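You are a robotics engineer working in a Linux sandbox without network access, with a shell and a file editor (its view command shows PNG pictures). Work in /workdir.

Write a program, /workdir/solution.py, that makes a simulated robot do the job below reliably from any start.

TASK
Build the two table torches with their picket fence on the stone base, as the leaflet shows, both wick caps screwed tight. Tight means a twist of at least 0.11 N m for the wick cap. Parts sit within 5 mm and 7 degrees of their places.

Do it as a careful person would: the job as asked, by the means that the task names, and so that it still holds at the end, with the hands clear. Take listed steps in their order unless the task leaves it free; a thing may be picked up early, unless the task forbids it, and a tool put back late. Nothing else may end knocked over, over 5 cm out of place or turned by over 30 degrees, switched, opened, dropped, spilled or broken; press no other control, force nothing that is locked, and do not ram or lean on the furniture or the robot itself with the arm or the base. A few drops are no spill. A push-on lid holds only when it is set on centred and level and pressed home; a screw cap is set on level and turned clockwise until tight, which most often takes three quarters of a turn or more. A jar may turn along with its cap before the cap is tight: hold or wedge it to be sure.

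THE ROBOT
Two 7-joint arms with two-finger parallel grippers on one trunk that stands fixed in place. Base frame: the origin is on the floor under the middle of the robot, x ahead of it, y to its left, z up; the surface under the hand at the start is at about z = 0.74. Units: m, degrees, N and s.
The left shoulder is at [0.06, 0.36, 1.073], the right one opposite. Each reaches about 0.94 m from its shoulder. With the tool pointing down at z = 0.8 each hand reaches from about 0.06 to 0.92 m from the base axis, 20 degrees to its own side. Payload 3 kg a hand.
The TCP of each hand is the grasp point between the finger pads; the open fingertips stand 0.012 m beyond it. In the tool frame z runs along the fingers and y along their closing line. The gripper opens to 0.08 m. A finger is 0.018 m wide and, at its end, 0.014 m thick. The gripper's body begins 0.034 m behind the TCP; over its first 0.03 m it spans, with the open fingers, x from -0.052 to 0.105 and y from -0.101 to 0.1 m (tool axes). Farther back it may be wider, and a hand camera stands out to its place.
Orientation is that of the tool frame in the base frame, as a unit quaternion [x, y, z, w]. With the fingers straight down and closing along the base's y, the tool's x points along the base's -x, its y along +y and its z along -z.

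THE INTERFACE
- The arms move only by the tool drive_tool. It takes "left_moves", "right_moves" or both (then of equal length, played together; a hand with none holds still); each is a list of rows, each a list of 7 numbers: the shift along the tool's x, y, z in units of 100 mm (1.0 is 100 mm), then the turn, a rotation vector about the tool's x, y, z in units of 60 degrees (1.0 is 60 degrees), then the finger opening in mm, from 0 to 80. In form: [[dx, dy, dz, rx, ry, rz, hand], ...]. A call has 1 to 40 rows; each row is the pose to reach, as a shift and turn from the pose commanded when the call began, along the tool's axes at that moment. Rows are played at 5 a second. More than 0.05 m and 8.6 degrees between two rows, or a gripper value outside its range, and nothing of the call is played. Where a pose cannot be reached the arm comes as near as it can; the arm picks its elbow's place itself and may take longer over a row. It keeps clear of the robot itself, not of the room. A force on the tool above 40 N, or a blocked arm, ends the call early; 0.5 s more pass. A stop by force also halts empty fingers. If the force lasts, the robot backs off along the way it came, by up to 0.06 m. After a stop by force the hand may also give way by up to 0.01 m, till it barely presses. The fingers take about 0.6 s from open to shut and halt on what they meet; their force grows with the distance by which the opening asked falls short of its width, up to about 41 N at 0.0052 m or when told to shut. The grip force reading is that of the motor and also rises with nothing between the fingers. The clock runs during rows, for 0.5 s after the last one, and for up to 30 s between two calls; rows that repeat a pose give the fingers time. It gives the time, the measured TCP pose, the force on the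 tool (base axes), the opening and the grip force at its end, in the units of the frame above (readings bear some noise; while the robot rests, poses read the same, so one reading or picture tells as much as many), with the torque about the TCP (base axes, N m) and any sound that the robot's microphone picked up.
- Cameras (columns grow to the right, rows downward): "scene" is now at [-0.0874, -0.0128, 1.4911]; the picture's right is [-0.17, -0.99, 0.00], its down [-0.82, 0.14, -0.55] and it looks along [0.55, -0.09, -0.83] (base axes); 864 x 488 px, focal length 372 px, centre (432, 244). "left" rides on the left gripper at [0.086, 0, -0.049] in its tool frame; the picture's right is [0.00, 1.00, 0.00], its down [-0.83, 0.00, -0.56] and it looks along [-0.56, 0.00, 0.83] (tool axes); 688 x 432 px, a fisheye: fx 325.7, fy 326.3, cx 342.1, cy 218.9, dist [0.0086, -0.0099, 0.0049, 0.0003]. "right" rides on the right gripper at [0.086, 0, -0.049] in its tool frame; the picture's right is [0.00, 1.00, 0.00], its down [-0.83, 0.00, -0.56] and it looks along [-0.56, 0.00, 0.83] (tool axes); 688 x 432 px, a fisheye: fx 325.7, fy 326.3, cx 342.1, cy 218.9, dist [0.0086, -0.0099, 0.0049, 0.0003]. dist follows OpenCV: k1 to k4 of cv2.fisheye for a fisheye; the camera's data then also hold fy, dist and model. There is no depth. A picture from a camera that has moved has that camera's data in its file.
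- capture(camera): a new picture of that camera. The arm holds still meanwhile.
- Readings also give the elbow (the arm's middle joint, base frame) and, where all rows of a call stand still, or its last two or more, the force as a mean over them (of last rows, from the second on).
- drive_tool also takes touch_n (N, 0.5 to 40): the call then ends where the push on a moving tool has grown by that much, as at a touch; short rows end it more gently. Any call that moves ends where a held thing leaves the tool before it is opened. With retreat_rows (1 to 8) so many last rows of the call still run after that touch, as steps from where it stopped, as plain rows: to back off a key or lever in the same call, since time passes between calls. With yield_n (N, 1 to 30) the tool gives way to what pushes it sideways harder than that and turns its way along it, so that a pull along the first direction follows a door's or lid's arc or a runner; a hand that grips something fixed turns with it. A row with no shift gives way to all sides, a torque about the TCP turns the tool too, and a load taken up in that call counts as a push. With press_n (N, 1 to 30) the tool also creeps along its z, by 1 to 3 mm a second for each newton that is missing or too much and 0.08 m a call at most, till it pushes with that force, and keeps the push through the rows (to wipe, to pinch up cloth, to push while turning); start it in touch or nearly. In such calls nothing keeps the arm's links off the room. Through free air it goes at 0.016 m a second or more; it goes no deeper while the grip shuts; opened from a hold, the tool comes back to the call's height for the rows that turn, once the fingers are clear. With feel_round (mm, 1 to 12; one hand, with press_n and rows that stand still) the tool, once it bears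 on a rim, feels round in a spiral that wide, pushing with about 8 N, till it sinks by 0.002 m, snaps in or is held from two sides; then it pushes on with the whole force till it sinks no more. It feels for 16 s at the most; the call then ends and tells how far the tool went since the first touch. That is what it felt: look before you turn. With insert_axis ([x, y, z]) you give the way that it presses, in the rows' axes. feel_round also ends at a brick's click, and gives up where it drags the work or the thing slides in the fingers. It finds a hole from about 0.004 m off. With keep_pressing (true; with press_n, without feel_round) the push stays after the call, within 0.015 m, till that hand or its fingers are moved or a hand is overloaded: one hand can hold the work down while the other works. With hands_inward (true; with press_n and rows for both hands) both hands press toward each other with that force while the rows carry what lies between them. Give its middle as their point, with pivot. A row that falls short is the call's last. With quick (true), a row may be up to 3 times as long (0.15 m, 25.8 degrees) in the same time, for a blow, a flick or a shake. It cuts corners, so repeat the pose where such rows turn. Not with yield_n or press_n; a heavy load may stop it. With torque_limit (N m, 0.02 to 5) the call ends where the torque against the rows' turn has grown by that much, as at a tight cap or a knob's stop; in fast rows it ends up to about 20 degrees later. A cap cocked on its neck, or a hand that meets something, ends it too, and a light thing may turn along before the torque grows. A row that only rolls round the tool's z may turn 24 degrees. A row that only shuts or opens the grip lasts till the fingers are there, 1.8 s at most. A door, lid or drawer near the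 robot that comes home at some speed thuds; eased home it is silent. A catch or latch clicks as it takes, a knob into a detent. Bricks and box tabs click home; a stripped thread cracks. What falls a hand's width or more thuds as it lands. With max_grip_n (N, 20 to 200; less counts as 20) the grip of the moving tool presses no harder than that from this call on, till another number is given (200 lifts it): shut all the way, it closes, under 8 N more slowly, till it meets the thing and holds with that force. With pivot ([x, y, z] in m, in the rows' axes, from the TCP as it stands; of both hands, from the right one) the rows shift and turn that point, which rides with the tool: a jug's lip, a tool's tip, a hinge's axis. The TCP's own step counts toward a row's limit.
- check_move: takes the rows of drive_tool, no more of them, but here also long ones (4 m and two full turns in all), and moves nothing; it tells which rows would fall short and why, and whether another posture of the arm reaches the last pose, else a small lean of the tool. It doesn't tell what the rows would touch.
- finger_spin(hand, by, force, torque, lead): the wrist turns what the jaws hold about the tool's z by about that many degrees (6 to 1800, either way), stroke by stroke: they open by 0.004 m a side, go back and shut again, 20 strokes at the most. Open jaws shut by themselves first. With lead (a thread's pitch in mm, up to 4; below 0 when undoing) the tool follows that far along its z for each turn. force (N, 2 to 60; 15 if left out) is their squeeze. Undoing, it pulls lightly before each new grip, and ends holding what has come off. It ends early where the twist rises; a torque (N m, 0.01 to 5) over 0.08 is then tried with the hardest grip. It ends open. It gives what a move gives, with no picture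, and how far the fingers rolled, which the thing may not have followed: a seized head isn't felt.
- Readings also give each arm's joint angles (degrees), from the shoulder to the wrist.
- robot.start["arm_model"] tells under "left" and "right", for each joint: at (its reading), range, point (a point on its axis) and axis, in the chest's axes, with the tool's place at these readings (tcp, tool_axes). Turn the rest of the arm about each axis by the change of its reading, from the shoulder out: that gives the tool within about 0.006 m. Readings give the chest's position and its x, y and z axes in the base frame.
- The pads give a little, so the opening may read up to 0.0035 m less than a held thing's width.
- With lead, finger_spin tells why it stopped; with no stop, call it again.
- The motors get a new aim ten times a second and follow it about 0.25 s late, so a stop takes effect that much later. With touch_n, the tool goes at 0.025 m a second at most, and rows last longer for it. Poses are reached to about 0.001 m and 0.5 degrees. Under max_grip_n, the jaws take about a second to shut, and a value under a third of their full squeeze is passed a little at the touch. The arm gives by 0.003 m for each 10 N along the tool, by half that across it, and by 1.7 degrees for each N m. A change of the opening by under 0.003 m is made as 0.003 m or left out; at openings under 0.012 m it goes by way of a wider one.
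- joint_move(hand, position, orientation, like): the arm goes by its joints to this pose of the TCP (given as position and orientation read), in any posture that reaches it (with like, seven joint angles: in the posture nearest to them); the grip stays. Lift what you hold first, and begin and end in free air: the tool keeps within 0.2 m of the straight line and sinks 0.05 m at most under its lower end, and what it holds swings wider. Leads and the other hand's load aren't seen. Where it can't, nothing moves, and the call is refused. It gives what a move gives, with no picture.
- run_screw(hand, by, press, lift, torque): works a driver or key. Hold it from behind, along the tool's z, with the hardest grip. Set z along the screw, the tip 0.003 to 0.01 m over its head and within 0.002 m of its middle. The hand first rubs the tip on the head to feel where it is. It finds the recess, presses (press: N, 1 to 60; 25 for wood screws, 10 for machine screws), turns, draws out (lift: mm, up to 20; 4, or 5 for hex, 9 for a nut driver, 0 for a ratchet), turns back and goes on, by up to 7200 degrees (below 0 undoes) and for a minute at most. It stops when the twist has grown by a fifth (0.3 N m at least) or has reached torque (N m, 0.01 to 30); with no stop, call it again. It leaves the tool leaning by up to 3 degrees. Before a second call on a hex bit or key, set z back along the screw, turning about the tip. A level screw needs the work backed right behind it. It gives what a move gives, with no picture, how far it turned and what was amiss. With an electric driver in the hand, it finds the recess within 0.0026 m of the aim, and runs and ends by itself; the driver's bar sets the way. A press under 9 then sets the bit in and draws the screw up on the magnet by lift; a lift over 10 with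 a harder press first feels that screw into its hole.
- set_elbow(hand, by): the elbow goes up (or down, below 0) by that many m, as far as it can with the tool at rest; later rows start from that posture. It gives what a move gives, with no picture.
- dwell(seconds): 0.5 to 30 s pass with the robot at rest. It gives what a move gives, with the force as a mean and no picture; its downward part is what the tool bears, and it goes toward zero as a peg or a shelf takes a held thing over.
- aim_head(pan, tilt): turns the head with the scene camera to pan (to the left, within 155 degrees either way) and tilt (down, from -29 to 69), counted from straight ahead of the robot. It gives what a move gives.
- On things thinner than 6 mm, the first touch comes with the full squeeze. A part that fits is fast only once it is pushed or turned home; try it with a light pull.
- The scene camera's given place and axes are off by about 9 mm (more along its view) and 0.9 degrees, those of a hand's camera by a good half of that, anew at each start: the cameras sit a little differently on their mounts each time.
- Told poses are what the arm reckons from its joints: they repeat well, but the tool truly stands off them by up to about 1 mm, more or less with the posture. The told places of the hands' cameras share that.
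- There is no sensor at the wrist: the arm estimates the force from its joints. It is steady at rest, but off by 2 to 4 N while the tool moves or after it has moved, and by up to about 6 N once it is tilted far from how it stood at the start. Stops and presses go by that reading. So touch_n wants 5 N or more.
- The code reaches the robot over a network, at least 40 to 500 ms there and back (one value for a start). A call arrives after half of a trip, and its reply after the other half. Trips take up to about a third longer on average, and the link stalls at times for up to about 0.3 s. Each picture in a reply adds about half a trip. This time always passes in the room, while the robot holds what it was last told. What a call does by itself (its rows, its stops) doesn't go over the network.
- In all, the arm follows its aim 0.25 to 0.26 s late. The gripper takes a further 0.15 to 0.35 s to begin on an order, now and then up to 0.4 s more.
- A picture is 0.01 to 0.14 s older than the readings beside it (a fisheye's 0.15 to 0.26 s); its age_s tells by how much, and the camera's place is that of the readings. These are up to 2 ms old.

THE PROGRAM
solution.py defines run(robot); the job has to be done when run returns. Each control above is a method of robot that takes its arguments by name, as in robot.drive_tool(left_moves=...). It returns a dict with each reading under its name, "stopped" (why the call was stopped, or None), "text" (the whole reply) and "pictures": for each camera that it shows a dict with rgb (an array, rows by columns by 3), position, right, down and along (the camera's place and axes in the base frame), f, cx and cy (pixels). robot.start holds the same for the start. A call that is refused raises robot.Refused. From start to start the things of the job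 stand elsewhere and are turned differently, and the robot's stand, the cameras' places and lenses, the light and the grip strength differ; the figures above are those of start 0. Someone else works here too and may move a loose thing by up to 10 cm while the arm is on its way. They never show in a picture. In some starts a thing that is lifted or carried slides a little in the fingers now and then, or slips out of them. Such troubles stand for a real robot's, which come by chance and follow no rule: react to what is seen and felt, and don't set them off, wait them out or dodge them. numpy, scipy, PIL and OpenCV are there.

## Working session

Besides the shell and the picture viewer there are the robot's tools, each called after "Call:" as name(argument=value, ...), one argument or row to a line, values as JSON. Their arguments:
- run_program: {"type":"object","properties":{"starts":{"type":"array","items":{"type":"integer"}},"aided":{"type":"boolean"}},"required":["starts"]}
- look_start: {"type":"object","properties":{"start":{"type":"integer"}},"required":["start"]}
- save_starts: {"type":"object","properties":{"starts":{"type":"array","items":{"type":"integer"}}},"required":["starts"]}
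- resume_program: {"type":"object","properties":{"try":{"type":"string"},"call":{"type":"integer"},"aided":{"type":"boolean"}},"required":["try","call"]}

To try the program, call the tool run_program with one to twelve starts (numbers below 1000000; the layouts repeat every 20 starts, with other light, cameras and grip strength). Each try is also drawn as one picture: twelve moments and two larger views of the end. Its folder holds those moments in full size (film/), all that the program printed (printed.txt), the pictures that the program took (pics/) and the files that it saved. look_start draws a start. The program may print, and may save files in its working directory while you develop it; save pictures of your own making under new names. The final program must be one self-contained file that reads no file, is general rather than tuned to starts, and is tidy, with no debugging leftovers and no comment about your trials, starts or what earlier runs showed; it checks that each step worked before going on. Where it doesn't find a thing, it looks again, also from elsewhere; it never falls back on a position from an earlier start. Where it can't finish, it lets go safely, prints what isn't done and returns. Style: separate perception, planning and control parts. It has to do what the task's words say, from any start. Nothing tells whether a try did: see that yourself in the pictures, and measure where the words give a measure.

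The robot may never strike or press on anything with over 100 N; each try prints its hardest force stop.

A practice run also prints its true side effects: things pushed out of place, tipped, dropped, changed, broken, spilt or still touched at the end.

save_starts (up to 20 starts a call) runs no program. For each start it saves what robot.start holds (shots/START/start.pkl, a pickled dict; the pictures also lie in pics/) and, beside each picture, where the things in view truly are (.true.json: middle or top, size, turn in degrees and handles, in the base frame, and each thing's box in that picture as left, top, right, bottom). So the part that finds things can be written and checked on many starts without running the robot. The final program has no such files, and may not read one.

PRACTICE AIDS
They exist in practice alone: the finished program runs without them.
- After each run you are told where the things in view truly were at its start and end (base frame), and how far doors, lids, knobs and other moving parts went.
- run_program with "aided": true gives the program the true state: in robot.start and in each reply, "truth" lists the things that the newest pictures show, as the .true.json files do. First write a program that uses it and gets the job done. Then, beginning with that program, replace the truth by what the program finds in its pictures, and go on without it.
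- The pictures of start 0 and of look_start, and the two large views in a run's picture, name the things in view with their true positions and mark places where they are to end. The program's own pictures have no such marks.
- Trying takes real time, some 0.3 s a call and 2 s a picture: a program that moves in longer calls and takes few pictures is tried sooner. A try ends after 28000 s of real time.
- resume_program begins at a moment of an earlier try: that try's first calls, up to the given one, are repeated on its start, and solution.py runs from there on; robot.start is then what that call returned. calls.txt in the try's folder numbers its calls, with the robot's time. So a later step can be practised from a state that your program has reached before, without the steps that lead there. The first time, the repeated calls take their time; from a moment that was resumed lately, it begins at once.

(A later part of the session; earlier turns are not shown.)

```bash
cd /workdir; cat src/60* src/65*
```

```text
# ======================================================================== planning

DOWN = np.diag([-1.0, 1.0, -1.0])
STEP, TURN = 0.047, 8.2
JOINT_MARGIN = 8


@dataclass(frozen=True, eq=False)
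class Stance:
    """A pose of the tool. The camera looks toward yaw, and pitch tips the fingers that way."""
    place: np.ndarray
    yaw: float = 0.0
    pitch: float = 0.0

    @cached_property
    def frame(self):
        frame = placed(self.place, self.yaw)
        frame[:3, :3] = frame[:3, :3] @ Rotation.from_euler("y", -self.pitch, degrees=True).as_matrix() @ DOWN
        return frame

    @staticmethod
    def of(frame, near):
        """The stance of a tool's frame, with its yaw counted to lie near the given one."""
        yaw = near + wrapped(np.degrees(np.arctan2(-frame[0, 1], frame[1, 1])) - near)
        ahead, _, up = placed((0, 0, 0), -yaw)[:3, :3] @ frame[:3, 2]
        return Stance(frame[:3, 3].copy(), yaw, np.degrees(np.arctan2(ahead, -up)))

    def at(self, height):
        return replace(self, place=np.r_[self.place[:2], height])

    def raised(self, rise):
        return self.at(self.place[2] + rise)


def glide(start, end, step=STEP, turn=TURN):
    """Frames on the straight way from one frame to another, without the first."""
    shift = end[:3, 3] - start[:3, 3]
    twist = Rotation.from_matrix(start[:3, :3].T @ end[:3, :3]).as_rotvec()
    count = int(np.ceil(max(length(shift) / step, np.degrees(length(twist)) / turn, 1e-6)))
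    shares = np.arange(1, count + 1)[:, None] / count
    frames = np.tile(start, (count, 1, 1))
    frames[:, :3, 3] += shares * shift
    frames[:, :3, :3] = start[:3, :3] @ Rotation.from_rotvec(shares * twist).as_matrix()
    return list(frames)


def route(stances, start=None, step=STEP):
    """Frames on the way through the stances, turning the way their yaws count."""
    frames = [stances[0].frame if start is None else start]
    for a, b in zip(stances, stances[1:]):
        legs = max(1, int(np.ceil(abs(b.yaw - a.yaw) / 90)))
        for share in np.arange(1, legs + 1) / legs:
            mix = [x + share * (y - x) for x, y in ((a.place, b.place), (a.yaw, b.yaw), (a.pitch, b.pitch))]
            frames += glide(frames[-1], Stance(*mix).frame, step)
    return frames[1:]


@cache
def hand_boxes(opening=None):
    """The hand as boxes in the tool's frame, each a frame and half sizes; with an opening, the fingers too."""
    spans = [((-0.033, 0.033), (-0.102, 0.102), (-0.130, -0.034)),
             ((-0.052, 0.000), (-0.018, 0.018), (-0.105, -0.034)),
             ((-0.046, 0.046), (-0.085, 0.085), (-0.160, -0.100)),
             ((0.000, 0.110), (-0.023, 0.023), (-0.115, -0.063))]
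    for side in (-1, 1) if opening else ():
        inner = side * (opening / 2 + 0.002)
        spans += [((-0.009, 0.009), (inner, inner + side * 0.016), (-0.012, 0.0135)),
                  ((-0.011, 0.011), (inner, inner + side * 0.028), (-0.036, -0.012))]
    camera = nudge(np.array([0.0925, 0, -0.0585, 0, np.radians(-34), 0]))
    return [(placed(np.mean(span, axis=1)), np.ptp(span, axis=1) / 2) for span in spans] + [
        (camera, np.array([0.022, 0.022, 0.012]))]


class Kinematics:
    """One arm's joints, and how they follow the tool: by the least change at each step."""

    def __init__(self, start, hand):
        model = start["arm_model"][hand]
        chest, origin = np.array(start["chest axes"]).T, np.array(start["chest position"])
        self.rest, self.range = np.array(model["at"]), np.array(model["range"])
        self.points = np.array(model["point"]) @ chest.T + origin
        self.axes = np.array(model["axis"]) @ chest.T
        self.axes /= length(self.axes)[:, None]
        self.crosses = np.cross(np.eye(3), self.axes[:, None])
        self.tool = placed(chest @ model["tcp"] + origin)
        self.tool[:3, :3] = Rotation.from_matrix(chest @ np.array(model["tool_axes"]).T).as_matrix()

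    def forward(self, joints):
        """The tool's frame, and a point and the axis of each joint."""
        angles = np.radians(joints - self.rest)[:, None, None]
        turns = np.eye(3) + np.sin(angles) * self.crosses + (1 - np.cos(angles)) * self.crosses @ self.crosses
        links = np.tile(np.eye(4), (7, 1, 1))
        links[:, :3, :3] = turns
        links[:, :3, 3] = self.points - np.einsum("nij,nj->ni", turns, self.points)
        for i in range(1, 7):
            links[i] = links[i - 1] @ links[i]
        points = np.einsum("nij,nj->ni", links[:, :3, :3], self.points) + links[:, :3, 3]
        return links[6] @ self.tool, points, np.einsum("nij,nj->ni", links[:, :3, :3], self.axes)

    def follow(self, joints, frames):
        """The joints at each of the frames, or None where the arm would not get there."""
        postures, (low, high) = [], self.range.T
        for frame in frames:
            free = np.ones((7, 1))
            for _ in range(5):
                tool, points, axes = self.forward(joints)
                turn = frame[:3, :3] @ tool[:3, :3].T
                miss = np.r_[frame[:3, 3] - tool[:3, 3], (turn - turn.T)[[2, 0, 1], [1, 2, 0]] / 2]
                if length(miss) < 0.002:
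                    break
                rates = free * np.c_[np.cross(axes, tool[:3, 3] - points), axes]
                joints = joints + np.degrees(rates @ np.linalg.solve(rates.T @ rates + 1e-5 * np.eye(6), miss))
                if not low[6] <= joints[6] <= high[6]:
                    joints[6], free[6] = np.clip(joints[6], low[6], high[6]), 0
            if length(miss) >= 0.002 or self.room(joints)[:6].min() < JOINT_MARGIN or joints[3] < 45:
                return None
            postures.append(joints)
        return postures

    def room(self, joints):
        return np.minimum(joints - self.range[:, 0], self.range[:, 1] - joints)

    def reaches(self, frame):
        """A quick test that the pose is not too far from the shoulder."""
        along = frame[:3, 2]
        flange = frame[:3, 3] - 0.207 * along - self.points[0]
        return np.hypot(flange @ along, length(np.cross(flange, along)) - 0.088) < 0.71

    def body(self, joints):
        """The tool's frame, and the arm from the elbow to the flange as balls (x, y, z, radius)."""
        tool, points, axes = self.forward(joints)
        elbow, wrist = points[3], points[4]
        balls = [np.r_[elbow + share * (wrist - elbow), radius]
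                 for share, radius in ((0.3, 0.08), (0.55, 0.085), (0.8, 0.08), (1, 0.06))]
        for side in (-1, 1):
            balls += [np.r_[elbow + side * 0.06 * axes[3], 0.06], np.r_[wrist + side * 0.08 * axes[5], 0.05]]
        balls += [np.r_[apply(tool, (0, 0, -back)), 0.048] for back in (0.17, 0.21, 0.25)]
        return tool, np.array(balls)


class Obstacles:
    """What the robot keeps clear of: balls (x, y, z, radius), the table and the walls at its sides."""

    def __init__(self, balls, sides):
        self.balls, self.sides = balls[np.argsort(-balls[:, 2] - balls[:, 3])], sides
        self.tops = self.balls[:, 2] + self.balls[:, 3]

    def from_hand(self, frame, boxes):
        near = self.balls[length(self.balls[:, :3] - frame[:3, 3]) - self.balls[:, 3] < 0.21]
        gaps = [0.1]
        for box, half in boxes:
            box = frame @ box
            extent = np.abs(box[:3, :3]) @ half
            gaps += [box[1, 3] - extent[1] - self.sides[0], self.sides[1] - box[1, 3] - extent[1],
                     (box[2, 3] - extent[2] - TABLE) * (2 if half.max() > 0.02 else 5)]
            if len(near):
                outside = np.abs((near[:, :3] - box[:3, 3]) @ box[:3, :3]) - half
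                gaps.append((length(np.maximum(outside, 0)) - near[:, 3]).min())
        return min(gaps)

    def from_arm(self, balls):
        lowest = (balls[:, 2] - balls[:, 3]).min()
        high = self.balls[:np.count_nonzero(self.tops > lowest - 0.03)]
        return min((balls[:, 1] - balls[:, 3] - self.sides[0]).min(), (self.sides[1] - balls[:, 1] - balls[:, 3]).min(),
                   (cdist(balls[:, :3], high[:, :3]) - balls[:, 3:] - high[:, 3]).min(initial=lowest - TABLE))
SIDES = {"left": 1, "right": -1}
TRAVEL_Z = 1.055
HOVER = 0.085
TIGHTEST_GAP = 0.003
PITCHES = (0, 12, -12, 24, -24)
MORE_PITCHES = (*PITCHES, -36, -45)
# A hand that lies nearly level comes no closer to the table with its TCP.
LEVEL_HAND_Z = TABLE + 0.029
AROUND = range(0, 360, 15)
MOST_TRIES = 120
# The holding hand takes the canister by its fingertips just over the basket, and slopes up a little,
# so that the fingers on the cap pass over its fingers and in front of its body.
HOLD_Z, HOLD_PITCH, HOLD_SHORT, HOLD_WAY = TABLE + 0.225, 94, 0.007, 0.065
SCREW_Z, STROKE = TABLE + 0.2495, 180
# Bearings at which a level hand can take a canister, each with a posture of the arm near it.
FROM_SIDE, FROM_FRONT = (20, 10, -10, 135, 100, 85, -150), (60, 42, -30, 95, -143, 43, -185)
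HOLDS = ((90, FROM_SIDE), (75, FROM_SIDE), (12, FROM_FRONT), (4, FROM_FRONT))
# Where the left hand looks from: x and y from the stone, z, yaw and pitch. The right hand mirrors it.
STATIONS = ((0, 0.35, 1.08, 0, -20), (-0.03, 0.35, 1.06, -70, 0), (-0.03, 0.10, 0.99, -80, 0),
            (-0.07, 0.04, 0.97, 0, 0), (-0.03, 0.04, 1.03, 55, 0))
MORE_STATIONS = ((-0.03, 0.30, 1.06, 35, 0), (-0.06, 0.20, 1.06, 0, 10), (0, 0.20, 1.08, -110, 0), (0, 0.12, 1.08, 0, -20))


def park_stance(hand, stone):
    return Stance(np.array([min(stone[0] + 0.02, 0.55), stone[1] + 0.35 * SIDES[hand], 1.08]))


def survey_stances(hand, middle, stations, lowest):
    side = SIDES[hand]
    return [Stance(np.array([np.clip(middle[0] + x, 0.42, 0.66), middle[1] + side * y, max(z, lowest)]), side * yaw, pitch)
            for x, y, z, yaw, pitch in stations]


def gap_cost(gap):
    return np.inf if gap < TIGHTEST_GAP else 4 * max(0.0, 1 - gap / 0.025) ** 2


def facing(hand, place, yaw, pitch):
    """A stance, with its yaw counted within the turn that the hand's wrist can make."""
    middle = -55 * SIDES[hand]
    return Stance(place, middle + wrapped(yaw - middle), pitch)


@dataclass(eq=False)
class Grasp:
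    """A hand round a thing. Its yaw differs from the thing's heading by side, and by skew till the fingers shut."""
    hand: str
    thing: Thing
    stance: Stance
    opening: float
    side: float
    skew: float
    tightness: float
    approach: "Way" = None


@dataclass
class Way:
    """A way through the air, with the joints at its end."""
    cost: float
    joints: np.ndarray = None
    stances: list = None


@dataclass
class Transfer:
    """How a hand takes a thing to where it is the goal."""
    grasp: Grasp
    goal: Thing
    release: Stance
    carry: list
    retreat: list
    cost: float


@dataclass
class Screwing:
    """How one hand holds a canister, lying level, while the other turns its cap from above."""
    holder: str
    postures: list
    high: Stance
    ready: Stance
    hold: Stance
    turner: str
    grip: Stance


class Planner:
    """Chooses hands, grips and ways, by playing them through on the arms' kinematics."""

    def __init__(self, arms, world):
        self.world = world
        self.kinematics = {hand: arm.kinematics for hand, arm in arms.items()}
        self.park = {hand: arm.park for hand, arm in arms.items()}
        self.parked = {hand: arm.parked for hand, arm in arms.items()}

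    def obstacles(self, hand, things):
        other = opposite(hand)
        gripper = [np.r_[self.park[other].place + (0, y, 0.07), 0.05] for y in (-0.06, 0, 0.06)]
        balls = [self.world.room, self.kinematics[other].body(self.parked[other])[1], gripper]
        return Obstacles(np.concatenate(balls + [thing.balls() for thing in things]), self.world.sides)

    def play(self, hand, joints, stances, obstacles, boxes):
        """The cost of going through the stances, and the joints at their end."""
        postures = self.kinematics[hand].follow(joints, route(stances))
        return (np.inf, None) if postures is None else (self.cost(hand, postures, obstacles, boxes), postures[-1])

    def cost(self, hand, postures, obstacles, boxes):
        kinematics, gap = self.kinematics[hand], np.inf
        for joints in postures:
            tool, balls = kinematics.body(joints)
            gap = min(gap, obstacles.from_arm(balls), obstacles.from_hand(tool, boxes))
        return gap_cost(gap) + max(0.0, 1 - kinematics.room(np.array(postures))[:, 6].min() / JOINT_MARGIN)

    def fly(self, hand, joints, start, ends, obstacles, boxes):
        """The better way from a stance to those in ends: straight, or round by the robot's side."""
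        nearest = min(start.place[0], ends[0].place[0], self.world.stone.place[0] - 0.05)
        detour = [replace(stance, place=np.r_[nearest, stance.place[1:]]) for stance in (start, ends[0])]
        best = Way(np.inf)
        for extra, via in ((0.0, []), (0.2, detour)):
            if best.cost > extra:
                cost, reached = self.play(hand, joints, [start, *via, *ends], obstacles, boxes)
                best = min(best, Way(cost + extra, reached, [*via, ends[0]]), key=lambda way: way.cost)
        return best

    def tightness(self, hand, stance, obstacles, boxes):
        """The cost of having the hand in a stance."""
        if not self.kinematics[hand].reaches(stance.at(TRAVEL_Z).frame):
            return np.inf
        return gap_cost(min(obstacles.from_hand(stance.raised(rise).frame, boxes) for rise in (0, 0.04)))

    def grasps(self, thing, others, pitches=PITCHES):
        """The ways for a hand to be round the thing. One that has fallen may be taken askew."""
        found, itself = [], Obstacles(thing.balls(), self.world.sides)
        for hand in SIDES:
            obstacles = self.obstacles(hand, others)
            for place, offset, pitch in product(thing.grips(), AROUND if thing.kind.round else (90, 270), pitches):
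                stance = facing(hand, place, thing.heading + offset, pitch)
                opening = round(thing.span(stance.frame) + 0.014, 3) if thing.fallen else thing.kind.opening
                tightness = self.tightness(hand, stance, obstacles, hand_boxes(opening)) if opening <= 0.08 else np.inf
                if tightness < np.inf and itself.from_hand(stance.frame, hand_boxes()) > TIGHTEST_GAP:
                    side = 180 * (90 < offset <= 270) if thing.fallen else offset
                    found.append(Grasp(hand, thing, stance, opening, side, abs(wrapped(offset - side)), tightness))
        return sorted(found, key=lambda grasp: grasp.tightness)

    def approach(self, grasp, obstacles):
        if grasp.approach is None:
            grasp.approach = self.fly(grasp.hand, self.parked[grasp.hand], self.park[grasp.hand],
                                      self.dip(grasp.stance), obstacles, hand_boxes(grasp.opening))
        return grasp.approach

    def pairs(self, grasps, goal, obstacles):
        """Each grasp with each release that suits it, and with the least cost and the awkwardness of the pair.

        The hand pitches on the way by as much as a fallen thing is to be tipped up.
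        """
        @cache
        def releases(hand, place, yaws, pitch):
            stances = [facing(hand, np.array(place), yaw, pitch) for yaw in yaws]
            return [(self.tightness(hand, stance, obstacles[hand], hand_boxes()), stance) for stance in stances]

        for grasp in grasps:
            hand, thing, first = grasp.hand, grasp.thing, grasp.stance
            tip = thing.fallen * round(lean_of(thing.frame) - lean_of(goal.frame), 1)
            if tip and grasp.skew > 15:
                continue
            x, y, z = apply(goal.frame @ np.linalg.inv(thing.frame), first.place)
            yaws = AROUND if thing.kind.round and (tip or not thing.fallen) else (goal.heading + grasp.side,)
            for tightness, last in releases(hand, (x, y, max(z, LEVEL_HAND_Z * (abs(tip) > 45))), yaws,
                                            first.pitch + (tip if grasp.side else -tip)):
                awkward = ((abs(first.pitch) + abs(last.pitch) + grasp.skew) / 40 + abs(last.yaw - first.yaw) / 800
                           + (abs(first.yaw) + abs(last.yaw)) / 400 + length(thing.place - self.park[hand].place))
                yield grasp.tightness + tightness + awkward, awkward, grasp, last

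    def transfer(self, grasps, goal, others):
        """The best way to take a thing to the goal by one of the grasps and past the other things, or None."""
        best, bound, tries = None, np.inf, Counter()
        obstacles = {hand: self.obstacles(hand, others) for hand in SIDES}
        for least, cost, grasp, release in sorted(self.pairs(grasps, goal, obstacles), key=lambda pair: pair[0]):
            if least >= bound - 0.1 or tries.total() >= MOST_TRIES:
                break
            hand = grasp.hand
            if tries[release] > 1 or (cost := cost + self.approach(grasp, obstacles[hand]).cost) >= bound:
                continue
            tries[release] += 1
            carry = self.fly(hand, grasp.approach.joints, grasp.approach.stances[-1], self.dip(release),
                             obstacles[hand], hand_boxes())
            if (cost := cost + carry.cost) >= bound:
                continue
            retreat = self.fly(hand, carry.joints, carry.stances[-1], [self.park[hand]],
                               obstacles[hand], hand_boxes(grasp.opening))
            if (cost := cost + retreat.cost) < bound:
                best, bound = Transfer(grasp, goal, release, carry.stances, retreat.stances, cost), cost
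        return best

    def lowest_carry(self, plan, joints, others):
        """The plan's carry at the least height at which the hand and its load pass freely."""
        hand, thing, start = plan.grasp.hand, plan.grasp.thing, plan.grasp.stance
        obstacles, corners = self.obstacles(hand, others), thing.shape.corners
        load = thing.gripped(start.frame) @ placed((corners.max(axis=0) + corners.min(axis=0)) / 2)
        boxes = [*hand_boxes(thing.kind.width), (load, np.ptp(corners, axis=0) / 2)]
        for height in np.arange(max(start.place[2], plan.release.place[2]) + 0.025, TRAVEL_Z, 0.015):
            way = [stance.at(height) for stance in (start, *plan.carry)]
            postures = self.kinematics[hand].follow(joints, route([start, *way]))
            if postures and self.cost(hand, postures[-len(route(way)) - 1:], obstacles, boxes) < 0.3:
                return way[1:]
        return plan.carry

    def to_seat(self, thing, y, others):
        """The best way for a standing part to its seat, or None."""
        return self.transfer(self.grasps(thing, others), Thing(thing.kind, self.world.seat(thing.kind, y)), others)

    def will_fit(self, thing, y, others):
        """Whether a standing part will have a good way to its seat once the earlier parts are built in."""
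        earlier = list(PARTS)[:list(PARTS).index(thing.kind)]
        torches = [Thing(kind, self.world.seat(kind, at)) for kind in earlier for at in PARTS[kind].values()]
        plan = self.to_seat(thing, y, torches + [other for other in others if other.kind not in earlier])
        return plan is not None and plan.cost < 3.5

    def spots(self, thing, others):
        """Free spots on the table, the best first."""
        table = self.world.table[::23]
        table = table[np.abs(table - self.world.middle)[:, 1] < 0.42]
        gaps = np.minimum(self.world.apart(table, others), KDTree(self.world.room[:, :2]).query(table)[0])
        merit = np.minimum(gaps, 0.12) + 0.3 * np.minimum(self.world.apart(table, [self.world.stone]), 0.14)
        merit -= 0.1 * length(table - thing.place[:2])
        for _ in range(8):
            spot = table[merit.argmax()]
            merit[length(table - spot) < 0.06] = -np.inf
            yield spot

    def is_free(self, thing, others):
        balls = thing.balls()
        room = self.world.room[self.world.room[:, 2] < TABLE + 0.1]
        return min(self.world.apart(balls, others).min(), cdist(balls[::5, :2], room[:, :2]).min(initial=1)) > 0.02

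    def stand(self, thing, grasps, spot, turn, others):
        """The ways to stand the thing at a spot; a cane stands on either end."""
        lean = lean_of(thing.frame)
        tips = (lean, lean - 180) if thing.kind is CANE and lean > 60 else (min(lean, thing.kind.most_tip),)
        return list(filter(None, (self.transfer(grasps, thing.set_on(spot, turn, tip), others) for tip in tips)))

    def ready(self, thing, y, others):
        """A way to stand a part on a spot from which it can be taken to its seat, or None.

        Failing that, a fallen part is laid on such a spot so that it can be stood up there.
        """
        grasps, good, plans = self.grasps(thing, others, MORE_PITCHES), [], []
        obstacles = {hand: self.obstacles(hand, others) for hand in SIDES}
        if not any(self.approach(grasp, obstacles[grasp.hand]).cost < np.inf for grasp in grasps):
            return None
        for spot, turn in product(self.spots(thing, others), [0] if thing.kind.round else range(0, 360, 90)):
            there = thing.set_on(spot, turn).upright()
            if len(plans) < 3 and self.is_free(there, others) and self.will_fit(there, y, others):
                good.append(spot)
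                plans += self.stand(thing, grasps, spot, turn, others)
        if plans:
            return min(plans, key=lambda plan: plan.cost)
        for spot, turn in product(good if thing.fallen else (), range(0, 360, 45)):
            there = thing.set_on(spot, turn)
            if self.is_free(there, others) and (plan := self.transfer(grasps, there, others)):
                if self.stand(there, self.grasps(there, others, MORE_PITCHES), spot, 0, others):
                    return plan
        return None

    @staticmethod
    def dip(stance):
        above = stance.at(TRAVEL_Z)
        return [above, stance.raised(0.03), stance, above]

    def screwing(self, place, others):
        """The best way to hold the canister at this place and turn its cap, or None."""
        best, least, body = None, np.inf, hand_boxes()
        for holder, (bearing, like) in product(SIDES, HOLDS):
            turner, yaw = opposite(holder), -SIDES[holder] * bearing
            kinematics, obstacles = self.kinematics[holder], self.obstacles(holder, others)
            ahead = placed((0, 0, 0), yaw)[:3, 0]
            hold, ready = (Stance(np.r_[place[:2], HOLD_Z] - short * ahead, yaw, HOLD_PITCH)
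                           for short in (HOLD_SHORT, HOLD_SHORT + HOLD_WAY))
            high = ready.raised(0.16)
            postures = kinematics.follow(np.array(like, float), glide(kinematics.forward(like)[0], high.frame))
            if postures is None:
                continue
            swing = np.linspace(self.parked[holder], postures[-1], 25)
            grip = Stance(np.r_[place[:2], SCREW_Z], -SIDES[turner] * 30)
            stroke = replace(grip, yaw=grip.yaw - SIDES[turner] * STROKE)
            cost = (abs(bearing - 90) / 30 + self.cost(holder, swing, obstacles, body)
                    + self.play(holder, swing[-1], [high, ready, hold], obstacles, body)[0]
                    + self.play(turner, self.parked[turner], [self.park[turner], grip.raised(0.045), grip, stroke],
                                self.obstacles(turner, others), body)[0])
            if cost < least:
                best, least = Screwing(holder, list(swing[::8]), high, ready, hold, turner, grip), cost
        return best


def opposite(hand):
    return "left" if hand == "right" else "right"
```

```bash
cd /workdir; cat src/70* src/80*
```

```text
# ======================================================================== control

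TOUCH = 6
FULL_GRIP = 200
# The fingers press with their whole force when they are asked for this much less than a thing's width.
SQUEEZE = 0.007
PARKED_LIKE = np.array([-25.0, -15, 25, 135, 5, 60, 0])


class Arm:
    """Moves one arm, and takes pictures with its camera."""

    def __init__(self, robot, hand):
        self.robot, self.hand, self.reading = robot, hand, robot.start
        self.kinematics = Kinematics(robot.start, hand)
        self.opening, self.mount = self.width, None
        self.park, self.parked = None, None

    @property
    def frame(self):
        frame = placed(self.reading[f"{self.hand}_position"])
        frame[:3, :3] = Rotation.from_quat(self.reading[f"{self.hand}_orientation"]).as_matrix()
        return frame

    @property
    def joints(self):
        return np.array(self.reading[f"{self.hand}_joint angles"])

    @property
    def width(self):
        return self.reading[f"{self.hand}_width"]

    @property
    def stance(self):
        joints = self.joints
        return Stance.of(self.frame, SIDES[self.hand] * (joints[6] - joints[0] - joints[2]))

    def call(self, control, **arguments):
        """Gives an order to the robot; tells why it was stopped, or None."""
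        try:
            self.reading = getattr(self.robot, control)(**arguments)
        except self.robot.Refused as refusal:
            raise Trouble(f"the robot refused {control}: {refusal}") from refusal
        if "left the tool" in (self.reading["stopped"] or ""):
            self.opening += 0.02
        return self.reading["stopped"]

    def row(self, frame):
        step = np.linalg.inv(self.frame) @ frame
        turn = Rotation.from_matrix(step[:3, :3]).as_rotvec(degrees=True)
        return [*(10 * step[:3, 3]).tolist(), *(turn / 60).tolist(), min(80.0, 1000 * self.opening)]

    def drive(self, frames, **options):
        """Takes the tool through the frames and lets it settle; tells why it was stopped, or None."""
        frames = [*frames, frames[-1], frames[-1]]
        while frames:
            frames[:1], rows = glide(self.frame, frames[0]), []
            while frames and len(rows) < 40 and (not rows or length(rows[-1][3:6]) < 2.5):
                last = frames.pop(0)
                rows.append(self.row(last))
            stopped = self.call("drive_tool", **{f"{self.hand}_moves": rows}, **options)
            if stopped:
                return stopped
            if len(glide(self.frame, last, 0.008, 4)) > 1:
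                raise Trouble(f"the {self.hand} arm fell short")
        return None

    def move(self, frames, **options):
        stopped = self.drive(frames, **options)
        if stopped:
            raise Trouble(stopped)

    def fly(self, *stances):
        self.move(route([self.stance, *stances], self.frame))

    def slide(self, frame, step=0.015):
        self.move(glide(self.frame, frame, step, 4))

    def lift(self, rise, step=0.015):
        self.slide(placed(rise * UP) @ self.frame, step)

    def feel(self, *legs):
        """Goes gently along legs, each a frame and a step; tells whether it ended at a touch."""
        frames = [self.frame]
        for frame, step in legs:
            frames += glide(frames[-1], frame, step, 1)
        stopped = self.drive(frames[1:], touch_n=TOUCH)
        if stopped and "as much as was asked" not in stopped:
            raise Trouble(stopped)
        return bool(stopped)

    def set_fingers(self, opening, force=FULL_GRIP):
        self.opening = opening
        self.move([self.frame], max_grip_n=force)

    @property
    def loaded(self):
        return self.width - self.opening > 0.0018

    def grasp(self, kind, square=True):
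        """Shuts the fingers on a part of this kind; its width is known if they take it square."""
        self.set_fingers(max(0.0, kind.width - SQUEEZE) * square)
        if not self.loaded or square and abs(self.width - kind.width) > 0.005:
            raise Trouble(f"the fingers did not close on the {kind.name}")

    def swing(self, postures):
        """Goes through the postures by the joints."""
        for joints in postures:
            frame = self.kinematics.forward(joints)[0]
            stopped = self.call("joint_move", hand=self.hand, position=frame[:3, 3].tolist(), like=joints.tolist(),
                                orientation=Rotation.from_matrix(frame[:3, :3]).as_quat().tolist())
            if stopped:
                raise Trouble(stopped)

    def set_park(self, stance):
        self.park = stance
        way = glide(self.kinematics.forward(PARKED_LIKE)[0], stance.frame)
        self.parked = self.kinematics.follow(PARKED_LIKE, way)[-1]

    def go_park(self, *via):
        """Goes out of the way, into a posture that keeps the elbow off the wall."""
        self.fly(*via, self.park)
        if np.abs(self.joints - self.parked).max() > 7:
            self.swing([self.parked])

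    def look(self):
        picture = self.robot.capture(camera=self.hand)["pictures"][self.hand]
        view = View(picture, self.frame, [(fingers_shape(round(self.width, 3)), self.frame)])
        if self.mount is not None:
            view.correct(self.mount)
        return view

    def screw(self):
        """Turns a cap down by a stroke; tells whether the twist rose as at a tight cap."""
        self.call("finger_spin", hand=self.hand, by=STROKE, force=20, torque=0.15, lead=2.5)
        self.opening = self.width
        return "twist at the wrist rose" in self.reading["text"]


def look_ahead(robot, head=None):
    """A view of the scene camera, with the head first turned to a pan and tilt if they are given."""
    if head:
        robot.aim_head(pan=head[0], tilt=head[1])
    return View(robot.capture(camera="scene")["pictures"]["scene"])


# ======================================================================== the job

ATTEMPTS, MOST_MOVES = 8, 4
CARRY_STEP = 0.03
HOLD_OPENING, TURN_OPENING, MOST_STROKES = 0.058, 0.043, 10
# A last short turn with a grip so light that the fingers slide on the cap before its thread is strained.
SNUG_GRIP, SNUG_TURN = 20, 18
# At this height the fingertips pass over a cap that is screwed down, and meet one that is not.
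GAUGE_Z = TABLE + CAP_TIGHT + 0.0305
# Where a part is aimed, from the place that the pictures give, when it keeps catching on the rim.
AIMS = ((0, 0), (0, 0), (0.0015, 0), (-0.0015, 0), (0, 0.0015), (0, -0.0015))


@dataclass
class Load:
    """A thing in a hand: its frame from the tool, the stance in which it was picked, and the plan for it."""
    arm: Arm
    thing: Thing
    grip: np.ndarray
    origin: Stance
    plan: Transfer

    @property
    def foot(self):
        """The height of its lowest point over the table."""
        return Thing(self.thing.kind, self.arm.frame @ self.grip).lowest

    def measure(self, views):
        """Corrects the grip by the views; tells whether they show the thing in the fingers."""
        fit = locate(self.thing.shape, self.grip, views, HELD, in_hand=True)
        if fit.support >= LEAST_SUPPORT:
            self.grip = fit.frame
        return fit.support >= LEAST_SUPPORT

    def tool(self, frame, height):
        """The tool's frame that has the thing upright over a frame, with its foot at a height over the table."""
        yaw = yaw_of(self.arm.frame @ self.grip if self.thing.kind.round else frame)
        return placed([*frame[:2, 3], TABLE + height], yaw) @ np.linalg.inv(self.grip)


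class Job:
    def __init__(self, robot):
        self.robot, self.world = robot, World()
        self.arms = {hand: Arm(robot, hand) for hand in SIDES}
        self.scenes = [View(robot.start["pictures"]["scene"])]
        self.planner, self.load, self.seat = None, None, None

    def steps(self):
        """The leaflet's steps in their order, each a name and an action."""
        steps = []
        for kind, seats in PARTS.items():
            for torch, y in seats.items():
                steps.append((f"fit the {torch} {kind.name}", partial(self.fit, kind, y)))
                if kind is CAP:
                    steps.append((f"tighten the {torch} cap", partial(self.tighten, y)))
        return steps

    def work(self):
        """Does the steps, each again after trouble, and gives the names of those that are not done."""
        steps, failures, surveyed = self.steps(), 0, False
        while steps and failures < ATTEMPTS:
            try:
                if not surveyed:
                    self.clear_hands()
                    self.survey()
                    self.make_room()
                    surveyed = True
                steps[0][1]()
                steps, failures = steps[1:], 0
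            except Trouble as trouble:
                print(f"Trying to {steps[0][0]}: {trouble}.")
                failures, surveyed = failures + 1, False
        with suppress(Trouble):
            self.clear_hands()
        return [name for name, _ in steps]

    # ---------------------------------------------------------------- looking round

    def get_ready(self):
        """Finds the stone with the head's camera and parks the hands on both sides of it."""
        world = self.world
        for head in ((0, 55), (20, 50), (-20, 50), (0, 40), None):
            if world.spot_stone(self.scenes[-1:]):
                break
            if head is None:
                raise Trouble("the stone is not to be seen")
            self.scenes.append(look_ahead(self.robot, head))
        world.measure(world.stone, self.scenes[-1:], SPOTTED_STONE)
        world.middle = world.stone.place[:2].copy()
        for hand, arm in self.arms.items():
            arm.set_park(park_stance(hand, world.middle))
        self.planner = Planner(self.arms, world)
        for arm in self.arms.values():
            arm.go_park()
        self.scenes.append(look_ahead(self.robot))

    def tour(self, arm, stations):
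        views = []
        for stance in survey_stances(arm.hand, self.world.middle, stations, TRAVEL_Z if self.world.built else 0):
            arm.fly(stance)
            views.append(arm.look())
        arm.go_park()
        return views

    def survey(self):
        """Looks over the whole table with both hands, and from more sides if a part is not found."""
        world = self.world
        if self.planner is None:
            self.get_ready()
        world.loose = []
        tours = {arm: self.tour(arm, STATIONS) for arm in self.arms.values()}
        views = sum(tours.values(), [])
        for arm in tours:
            if arm.mount is None and world.spot_stone(views):
                arm.mount = world.calibrate(tours[arm])
        if not world.find_stone(views):
            raise Trouble("the stone is not to be seen")
        world.find_parts(views)
        if any(map(world.missing, PARTS)):
            more = [view for arm in tours for view in self.tour(arm, MORE_STATIONS)]
            views += more
            world.find_parts(views)
            if self.seat and self.seat not in world.built:
                world.find_seated(views, *self.seat)
        world.map_room(views, self.scenes)

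    def make_room(self):
        """Moves the parts that are on the stone, that have fallen, or that the torches would put out of the hands' way."""
        world = self.world
        for thing in list(world.loose):
            y, gap = world.due(thing), world.apart(thing.middle[None], [world.stone])[0]
            near = gap < 0.12 and thing.kind not in (CANE, FENCE)
            if (thing.kind, y) == self.seat and world.sits(thing, y):
                world.loose.remove(thing)
                world.built[self.seat] = thing
            elif gap < 0.01 or thing.fallen or (near and not self.planner.will_fit(thing, y, world.others(thing))):
                self.make_ready(thing, y)

    # ---------------------------------------------------------------- moving parts

    def fit(self, kind, y):
        """Takes a part of this kind and puts it on its seat at y along the stone."""
        if (kind, y) in self.world.built:
            return
        self.seat = kind, y
        plan = self.way_to_seat(kind, y)
        self.pick(plan)
        self.insert(y)
        load = self.let_go()
        self.check_seat(load, y)
        self.world.built[kind, y] = load.thing
        self.withdraw(plan)

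    def way_to_seat(self, kind, y):
        """The best way for a part of this kind to its seat, if need be after moving it or its neighbours."""
        world = self.world
        for _ in range(MOST_MOVES):
            things = [thing for thing in world.loose if thing.kind is kind]
            if not things:
                raise Trouble(f"no {kind.name} is to be seen")
            plans = [self.planner.to_seat(thing, y, world.others(thing)) for thing in things if not thing.fallen]
            if any(plans):
                return min(filter(None, plans), key=lambda plan: plan.cost)
            gaps = {other: world.apart(other.middle[None], things)[0] for other in world.loose if other.kind is not kind}
            neighbours = [other for other in sorted(gaps, key=gaps.get) if gaps[other] < 0.11]
            if not (any(self.make_ready(thing, y) for thing in things)
                    or any(self.make_ready(other, world.due(other)) for other in neighbours)):
                break
        raise Trouble(f"there is no clear way for the {kind.name}")

    def make_ready(self, thing, y):
        """Moves a part to a spot that is better for taking it to its seat; tells whether there was a way."""
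        plan = self.planner.ready(thing, y, self.world.others(thing))
        if plan is None:
            return False
        self.pick(plan)
        self.set_down(plan.release)
        thing.frame = (plan.goal if 60 < lean_of(plan.goal.frame) < 170 else plan.goal.upright()).frame
        self.world.loose.append(thing)
        self.withdraw(plan)
        return True

    def pick(self, plan):
        """Takes the thing and carries it to over its goal."""
        arm, thing, stance, world = self.arms[plan.grasp.hand], plan.grasp.thing, plan.grasp.stance, self.world
        arm.opening = plan.grasp.opening
        arm.fly(*plan.grasp.approach.stances, stance.at(max(stance.place[2] + HOVER, TABLE + 0.12)))
        for step in (0.005, 0.002):
            before = Thing(thing.kind, thing.frame)
            if not world.measure(thing, [arm.look()], STANDING):
                raise Trouble(f"the {thing.kind.name} is no longer where it was")
            stance = replace(stance, place=apply(thing.frame @ np.linalg.inv(before.frame), stance.place),
                             yaw=stance.yaw + wrapped(thing.heading - before.heading))
            if arm.feel((stance.at(arm.frame[2, 3]).frame, step), (stance.frame, step)):
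                raise Trouble(f"the hand met something on its way to the {thing.kind.name}")
        world.loose.remove(thing)
        plan.carry = self.planner.lowest_carry(plan, arm.joints, world.others())
        self.take(arm, thing, stance, plan)
        arm.move(route([arm.stance, *plan.carry], arm.frame, CARRY_STEP))
        if not arm.loaded:
            raise Trouble(f"the {thing.kind.name} has slipped out of the fingers")

    def take(self, arm, thing, origin, plan):
        """Shuts the fingers on the thing between them and lifts it."""
        arm.grasp(thing.kind, square=not thing.fallen)
        self.load = Load(arm, thing, thing.gripped(arm.frame), origin, plan)
        arm.slide(arm.stance.at(plan.carry[0].place[2]).frame)

    def sight(self, y):
        """Looks at the held part and its seat from two places; gives the frame where it goes in."""
        world, load = self.world, self.load
        arm, kind = load.arm, load.thing.kind
        for _ in range(2):
            above = load.tool(world.mouth(kind, y), kind.entry + 0.025)
            views = []
            for frame in (self.sidestep(arm, above, 0.04 if kind.round else 0.07), above):
                arm.slide(frame, 0.025)
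                views.append(arm.look())
            if not arm.loaded or not load.measure(views):
                raise Trouble(f"the {kind.name} is not seen in the fingers")
            for view in views:
                view.hiders.append((kind.shape, view.tool @ load.grip))
            before = world.stone.place.copy()
            if not world.find_stone(views):
                raise Trouble("the stone is no longer where it was")
            if length(world.stone.place - before) < 0.01:
                break
            arm.fly(arm.stance.at(TRAVEL_Z))
        if not all(world.measure(bearer, views, BUILT) for bearer in world.bearers(kind, y)):
            raise Trouble(f"the seat for the {kind.name} is not seen clearly")
        return world.mouth(kind, y)

    def insert(self, y):
        """Lowers the held part until it rests on its seat."""
        load = self.load
        arm, kind = load.arm, load.thing.kind
        for aim in AIMS:
            mouth = placed([*aim, 0]) @ self.sight(y)
            arm.slide(load.tool(mouth, kind.entry + 0.006))
            inside, near = max(kind.entry - 0.006, kind.seat), min(kind.entry - 0.006, kind.seat + 0.006)
            arm.feel((load.tool(mouth, inside), 0.0015), (load.tool(mouth, max(near, kind.seat)), 0.005),
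                     (load.tool(mouth, kind.seat - 0.004), 0.0015))
            if load.foot < kind.seat + min(0.006, (kind.entry - kind.seat) / 2):
                return
            arm.lift(kind.entry + 0.025 - load.foot, 0.006)
        raise Trouble(f"the {kind.name} does not go onto its seat")

    def let_go(self):
        """Opens the fingers and lifts them off the thing."""
        load, self.load = self.load, None
        load.thing.frame = load.arm.frame @ load.grip
        load.arm.set_fingers(load.plan.grasp.opening)
        load.arm.lift(0.045, 0.008)
        return load

    def check_seat(self, load, y):
        """Looks whether a part sits in its place, and takes it off again if it sits badly."""
        arm, thing, seat = load.arm, load.thing, self.world.seat(load.thing.kind, y)
        above, views = arm.frame, []
        for frame in (None, self.sidestep(arm, placed(0.02 * UP) @ above, 0.04)):
            if frame is not None:
                arm.slide(frame, 0.025)
            views.append(arm.look())
            thing.frame = placed([*(above @ load.grip)[:2, 3], seat[2, 3]], yaw_of(thing.frame))
            seen = self.world.measure(thing, views, PLACED)
            if seen and self.world.sits(thing, y):
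                return
        if not seen:
            raise Trouble(f"the {thing.kind.name} is not seen on its seat")
        grasp = replace(arm.stance, place=apply(thing.frame, thing.kind.grip))
        arm.slide(grasp.raised(0.045).frame)
        arm.feel((grasp.frame, 0.003))
        self.take(arm, thing, load.origin, load.plan)
        raise Trouble(f"the {thing.kind.name} sat badly")

    @staticmethod
    def sidestep(arm, frame, by):
        """A frame beside the given one, toward the shoulder, for a second view."""
        side = frame[:3, 1]
        return placed(by * side * np.sign(side @ (arm.kinematics.points[0] - frame[:3, 3]))) @ frame

    def withdraw(self, plan):
        arm = self.arms[plan.grasp.hand]
        arm.go_park(arm.stance.at(TRAVEL_Z), *plan.retreat[:-1])

    def set_down(self, stance):
        """Lowers the held thing until it touches, to where the hand has this stance at most, and lets go."""
        self.load.arm.feel((stance.raised(0.012).frame, 0.005), (stance.raised(-0.002).frame, 0.0015))
        self.let_go()

    def clear_hands(self):
        """Puts back what is held, and parks the hands."""
        load = self.load
        if load and load.arm.loaded:
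            arm, way = load.arm, load.plan.carry
            height = max(way[0].place[2], arm.frame[2, 3])
            with suppress(Trouble):
                arm.fly(*(stance.at(height) for stance in (arm.stance, *way[-2::-1], load.origin)))
            self.set_down(arm.stance.at(load.origin.place[2]))
        self.load = None
        for arm in self.arms.values():
            if arm.park and length(arm.frame[:3, 3] - arm.park.place) > 0.01:
                arm.set_fingers(arm.width + 0.02 if arm.loaded else arm.opening)
                arm.go_park(arm.stance.at(max(TRAVEL_Z, arm.frame[2, 3])))

    # ---------------------------------------------------------------- screwing

    def tighten(self, y):
        """Holds a canister with one hand and screws its cap tight with the other."""
        world = self.world
        canister, cap = world.built[CANISTER, y], world.built[CAP, y]
        plan = self.planner.screwing(world.seat(CANISTER, y)[:3, 3], world.others())
        if plan is None:
            raise Trouble("there is no clear way to hold the canister")
        holder, turner = self.arms[plan.holder], self.arms[plan.turner]
        holder.set_fingers(HOLD_OPENING)
        holder.swing(plan.postures[1:])
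        try:
            self.hold(holder, plan, apply(canister.frame, (HOLD_Z - canister.place[2]) * UP))
            canister.frame = world.seat(CANISTER, y)
            cap.frame = placed([*canister.place[:2], cap.place[2]])
            self.turn(turner, cap, plan.grip)
        finally:
            turner.go_park(turner.stance.at(max(TRAVEL_Z, turner.frame[2, 3])))
            holder.set_fingers(HOLD_OPENING)
            holder.slide(plan.ready.frame, 0.01)
            holder.slide(plan.high.frame, 0.03)
            holder.swing(plan.postures[-2::-1])

    @staticmethod
    def hold(arm, plan, axis):
        """Takes the canister, whose axis is at the given point, and holds its torch upright."""
        lean = placed([*(axis - plan.grip.place)[:2], 0])
        arm.slide(lean @ plan.ready.frame, 0.03)
        if arm.feel((lean @ plan.hold.frame, 0.005)):
            raise Trouble("the hand met something on its way to the canister")
        arm.grasp(CANISTER)
        arm.slide(plan.hold.frame, 0.002)

    def turn(self, arm, cap, grip):
        """Screws the cap down till it is tight, and feels whether it has come all the way down."""
        arm.opening = TURN_OPENING
        arm.fly(grip.raised(0.05))
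        if not self.world.measure(cap, [arm.look()], PLACED):
            raise Trouble("the cap is not seen clearly")
        grip = replace(grip, place=np.r_[cap.place[:2], SCREW_Z])
        if arm.feel((grip.raised(0.045).frame, 0.005), (grip.frame, 0.005)):
            raise Trouble("the hand met something on its way to the cap")
        for _ in range(MOST_STROKES):
            tight = arm.screw()
            arm.opening = TURN_OPENING
            arm.fly(replace(grip, place=np.r_[arm.frame[:2, 3], SCREW_Z]))
            if tight:
                break
        else:
            raise Trouble("the cap does not get tight")
        arm.set_fingers(0, force=SNUG_GRIP)
        if abs(arm.width - CAP.width) > 0.003:
            raise Trouble("the fingers did not close on the cap")
        arm.move(glide(arm.frame, arm.frame @ placed((0, 0, 0), SNUG_TURN), turn=3))
        arm.set_fingers(TURN_OPENING)
        arm.slide(arm.stance.at(GAUGE_Z).frame, 0.004)
        arm.set_fingers(CAP.width - 0.008)
        down = arm.width < CAP.width - 0.005
        arm.set_fingers(TURN_OPENING)
        if not down:
            raise Trouble("the cap is not screwed down")
        cap.frame = placed([*arm.frame[:2, 3], TABLE + CAP_TIGHT])


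def run(robot):
    undone = Job(robot).work()
    print("Not done: " + ", ".join(undone) + "." if undone else "Both torches are built and their caps are tight.")
```

```bash
cd /workdir; cat dev/trace.py dev/x_hook.py dev/x_drop.py; cat dev/lg.sh dev/lr.sh; ls runs* -d | tail -5; ls
```

```text
# ---- development trace
import time as _time, traceback as _tb, json as _json
np.set_printoptions(precision=1, suppress=True, linewidth=200)
_LOG = open('log.txt', 'w'); _S = dict(clock=0, truth=[], n=0)
def log(*a): _print('[%d %.0f]' % (_S['n'], _S['clock']), *a, file=_LOG, flush=True)
_print = print
def print(*a): log('PRINT', *a); _print(*a)
class _Spy:
    def __init__(s, r): s.r = r; s.start = r.start; s.Refused = r.Refused
    def __getattr__(s, name):
        def f(**k):
            _S['n'] += 1
            try: r = getattr(s.r, name)(**k)
            except s.r.Refused as e: log('REFUSED', name, e); raise
            _S['clock'] = r.get('clock', _S['clock'])
            if r.get('truth'): _S['truth'] = r['truth']['things'] if isinstance(r['truth'], dict) else r['truth']
            if name == 'capture': log('  capture', k['camera'])
            return r
        return f
_call = Arm.call
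def _c(s, control, **k):
    out = _call(s, control, **k); r = s.reading; h = s.hand; st = s.stance
    extra = [l.split('; the comm')[0] for l in r['text'].split('\n') if not l.startswith(('left_', 'right_', 'left j', 'right j', 'chest', 'head', 'clock', 'pictures', 'hardest', 'stops so', 'truth'))]
    log('  %s %s%s p=%s yaw %.1f pit %.1f w=%.1f F=%s j=%s' % (h[0], control[:5], ' T' * ('touch_n' in k), st.place * 1000, st.yaw, st.pitch, s.width * 1000, r[h + '_wrist_force'] + ([r[q + '_wrist_torque'][2] for q in SIDES] if abs(st.place[2] - SCREW_Z) < .003 else []), s.joints.round().astype(int).tolist()), *extra)
    return out
Arm.call = _c
def _err(shape, frame):
    name = [k.name for k in (STONE, *PARTS) if k.shape is shape]; name = (name + ['fingers'])[0]
    c = apply(frame, (-0.002 * (name == 'fence'), 0, shape.height / 2))
    T = [t for t in _S['truth'] if t['name'].split()[-1] == name]
    if not T: return ''
    t = min(T, key=lambda t: length(np.array(t['centre']) - c))
    return 'ERR %s tilt %s' % ((c - t['centre']) * 1000, t.get('tilt'))
_fit = fit_outline
def fit_outline(shape, frame, views, slack, hiders=(), in_hand=False, **k):
    f = _fit(shape, frame, views, slack, hiders, in_hand, **k)
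    name = ([q.name for q in (STONE, *PARTS) if q.shape is shape] + ['fingers'])[0]; f.mount = views[0].mount if k else np.zeros(6)
    W = views[-1].tool @ f.frame if in_hand else f.frame
    d = f.frame @ np.linalg.inv(frame) if in_hand else np.linalg.inv(frame) @ f.frame
    log('    fit', name, 'HELD' * in_hand, 'n%d sup %.2f at' % (len(views), f.support), W[:3, 3] * 1000, 'lean %.1f yaw %.1f' % (lean_of(W), yaw_of(W)), 'by', d[:3, 3] * 1000, Rotation.from_matrix(d[:3, :3]).as_rotvec(degrees=True), _err(shape, W), *([f.mount[:3] * 1000, np.degrees(f.mount[3:]).round(2).tolist()] if k else []))
    _FITS.append(dict(n=_S['n'], name=name, frame=W.tolist(), held=bool(in_hand), views=len(views), support=float(f.support), mount=f.mount.tolist()))
    return f
_FITS = []
def _wrap(cls, name, tell):
    g = getattr(cls, name)
    def f(s, *a, **k):
        t = _time.process_time(); out = g(s, *a, **k); log('#', name, tell(s, out, *a), 'cpu %.1f' % (_time.process_time() - t)); return out
    setattr(cls, name, f)
def _tell(p, w): g = p and p.grasp; return p and '%s %s at %s l%.0f y%d p%d sk%d o%.0f -> %s l%.0f y%d p%d z%.3f cost %.2f via %d%d%d' % (g.hand[0], g.thing.kind.name, ((g.thing.middle - w.stone.place)[:2] * 100).round(), lean_of(g.thing.frame), g.stance.yaw, g.stance.pitch, g.skew, g.opening * 1000, ((p.goal.middle - w.stone.place)[:2] * 100).round(), lean_of(p.goal.frame), p.release.yaw, p.release.pitch, p.release.place[2], p.cost, len(g.approach.stances) > 1, len(p.carry) > 1, len(p.retreat) > 1)
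_wrap(Planner, 'ready', lambda s, p, th, *a: (th.kind.name, _tell(p, s.world)))
_wrap(Job, 'way_to_seat', lambda s, p, *a: _tell(p, s.world))
_wrap(Planner, 'lowest_carry', lambda s, p, *a: '%.3f' % p[0].place[2])
_wrap(Planner, 'screwing', lambda s, p, *a: p and (p.holder, p.ready.yaw))
_wrap(World, 'find_parts', lambda s, o, *a: ['%s%s %.0f,%.0f' % (t.kind.name, ' lean %.0f hd %.0f z %.0f' % (lean_of(t.frame), t.heading, t.lowest * 1000) if t.fallen or t.lowest > .01 else '', *((t.middle - s.stone.place)[:2] * 100)) for t in s.loose])
_wrap(World, 'map_room', lambda s, o, *a: (len(s.room), (np.array(s.sides) - s.middle[1]) * 1000, np.save('room%d.npy' % _S['n'], s.room.astype(np.float32))))
_wrap(Job, 'insert', lambda s, o, *a: (s.load.thing.kind.name, 'foot-seat %.1f' % (1000 * (s.load.foot - s.load.thing.kind.seat))))
_run = run
def run(robot):
    try: _run(_Spy(robot))
    except Exception: log(_tb.format_exc()); raise
    finally: _json.dump(_FITS, open('fits.json', 'w')); log('END cpu %.0f' % _time.process_time())
# opens the fingers at a chosen row while a part is carried
_D = dict(rows=None)
_drive = Arm.drive; _init = Job.__init__
def _in(s, r): _init(s, r); _D['job'] = s
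Job.__init__ = _in
def _dr(s, frames, **o):
    if _D['rows'] is None or not _D['job'].load or 'max_grip_n' in o: return _drive(s, frames, **o)
    if _D['rows'] >= len(frames): _D['rows'] -= len(frames); return _drive(s, frames, **o)
    k = _D['rows']; _D['rows'] = None
    if k > 30: _drive(s, frames[:k - 10], **o); frames = frames[k - 10:]; k = 10
    frames = (list(frames) + [frames[-1]] * 3)[:k + 3]; frames[:1] = glide(s.frame, frames[0]); rows = [s.row(f) for f in frames]
    s.opening = s.width + .012
    for r in rows[-4:]: r[6] = min(80, 1000 * s.opening)
    s.call('drive_tool', **{s.hand + '_moves': rows}); log('DROP at', s.frame[:3, 3] * 1000)
    return 'the held thing left the tool'
Arm.drive = _dr
def _x(robot):
    job = Job(robot); job.survey(); w = job.world; rng = np.random.default_rng(int(robot.start['left_position'][0] * 1e5))
    for kind in PARTS:
        for th, y in zip([t for t in w.loose if t.kind is kind], PARTS[kind].values()):
            try:
                bear = [Thing(k, w.seat(k, at)) for k in list(PARTS)[:list(PARTS).index(kind)] for at in PARTS[k].values()]
                plan = job.planner.transfer(th, Thing(kind, w.seat(kind, y)), w.others(th) + bear)
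                if not plan: log('NOPLAN', kind.name); continue
                n = int((TABLE + kind.entry + .025 + kind.grip[2] - th.grip[2]) / .015 + length(th.place - w.stone.place) / .03)
                _D['rows'] = int(rng.integers(1, n)); log('WILL', kind.name, _D['rows'], n, (th.place - w.stone.place) * 100)
                w.built = {i: t for i, t in enumerate(bear)}; job.pick(plan); w.built = {}
                job.let_go(); log('LATE')
            except Trouble as e: log('TROUBLE', e)
            w.built = {}; _D['rows'] = None; job.clear_hands()
    w.built = {0: Thing(CAP, placed((2, 2, 0)))}; views = [v for a in job.arms.values() for v in job.tour(a, STATIONS + MORE_STATIONS)]; w.built = {}
    look_ahead(robot, (0, 55)); _json.dump(_S['truth'], open('truth.json', 'w'))
    w.loose = []; w.find_stone(views); w.find_parts(views[:5] + views[9:14])
_run = _x
#!/bin/bash
# lg.sh run [pattern]
grep -E "${2:-PRINT|REFUSED|Traceback|Error|# insert|END|leant}" /workdir/runs/$1/log.txt | sed 's/stopped in row \([0-9]*\) ([a-z]* hand):/stop\1/; s/the force on the tool changed by as much as was asked/touch/; s/  */ /g' | cut -c1-${3:-170}
#!/bin/bash
# lr.sh run from to [keepj] : log lines of calls from..to
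awk -v a=$2 -v b=$3 '{n=substr($1,2)+0} n>=a && n<=b' /workdir/runs/$1/log.txt | sed 's/; the commanded.*//; s/stopped in row \([0-9]*\) ([a-z]* hand):/stop\1/; s/the force on the tool changed by as much as was asked/touch/; s/  */ /g; s/ tilt 0//' | { [ -z "$4" ] && sed 's/j=\[[^]]*\]//' || cat; } | uniq | cut -c1-${W:-200}
runs
__pycache__
build.sh
dev
pics
runs
shots
solution.py
src
start0
view
```

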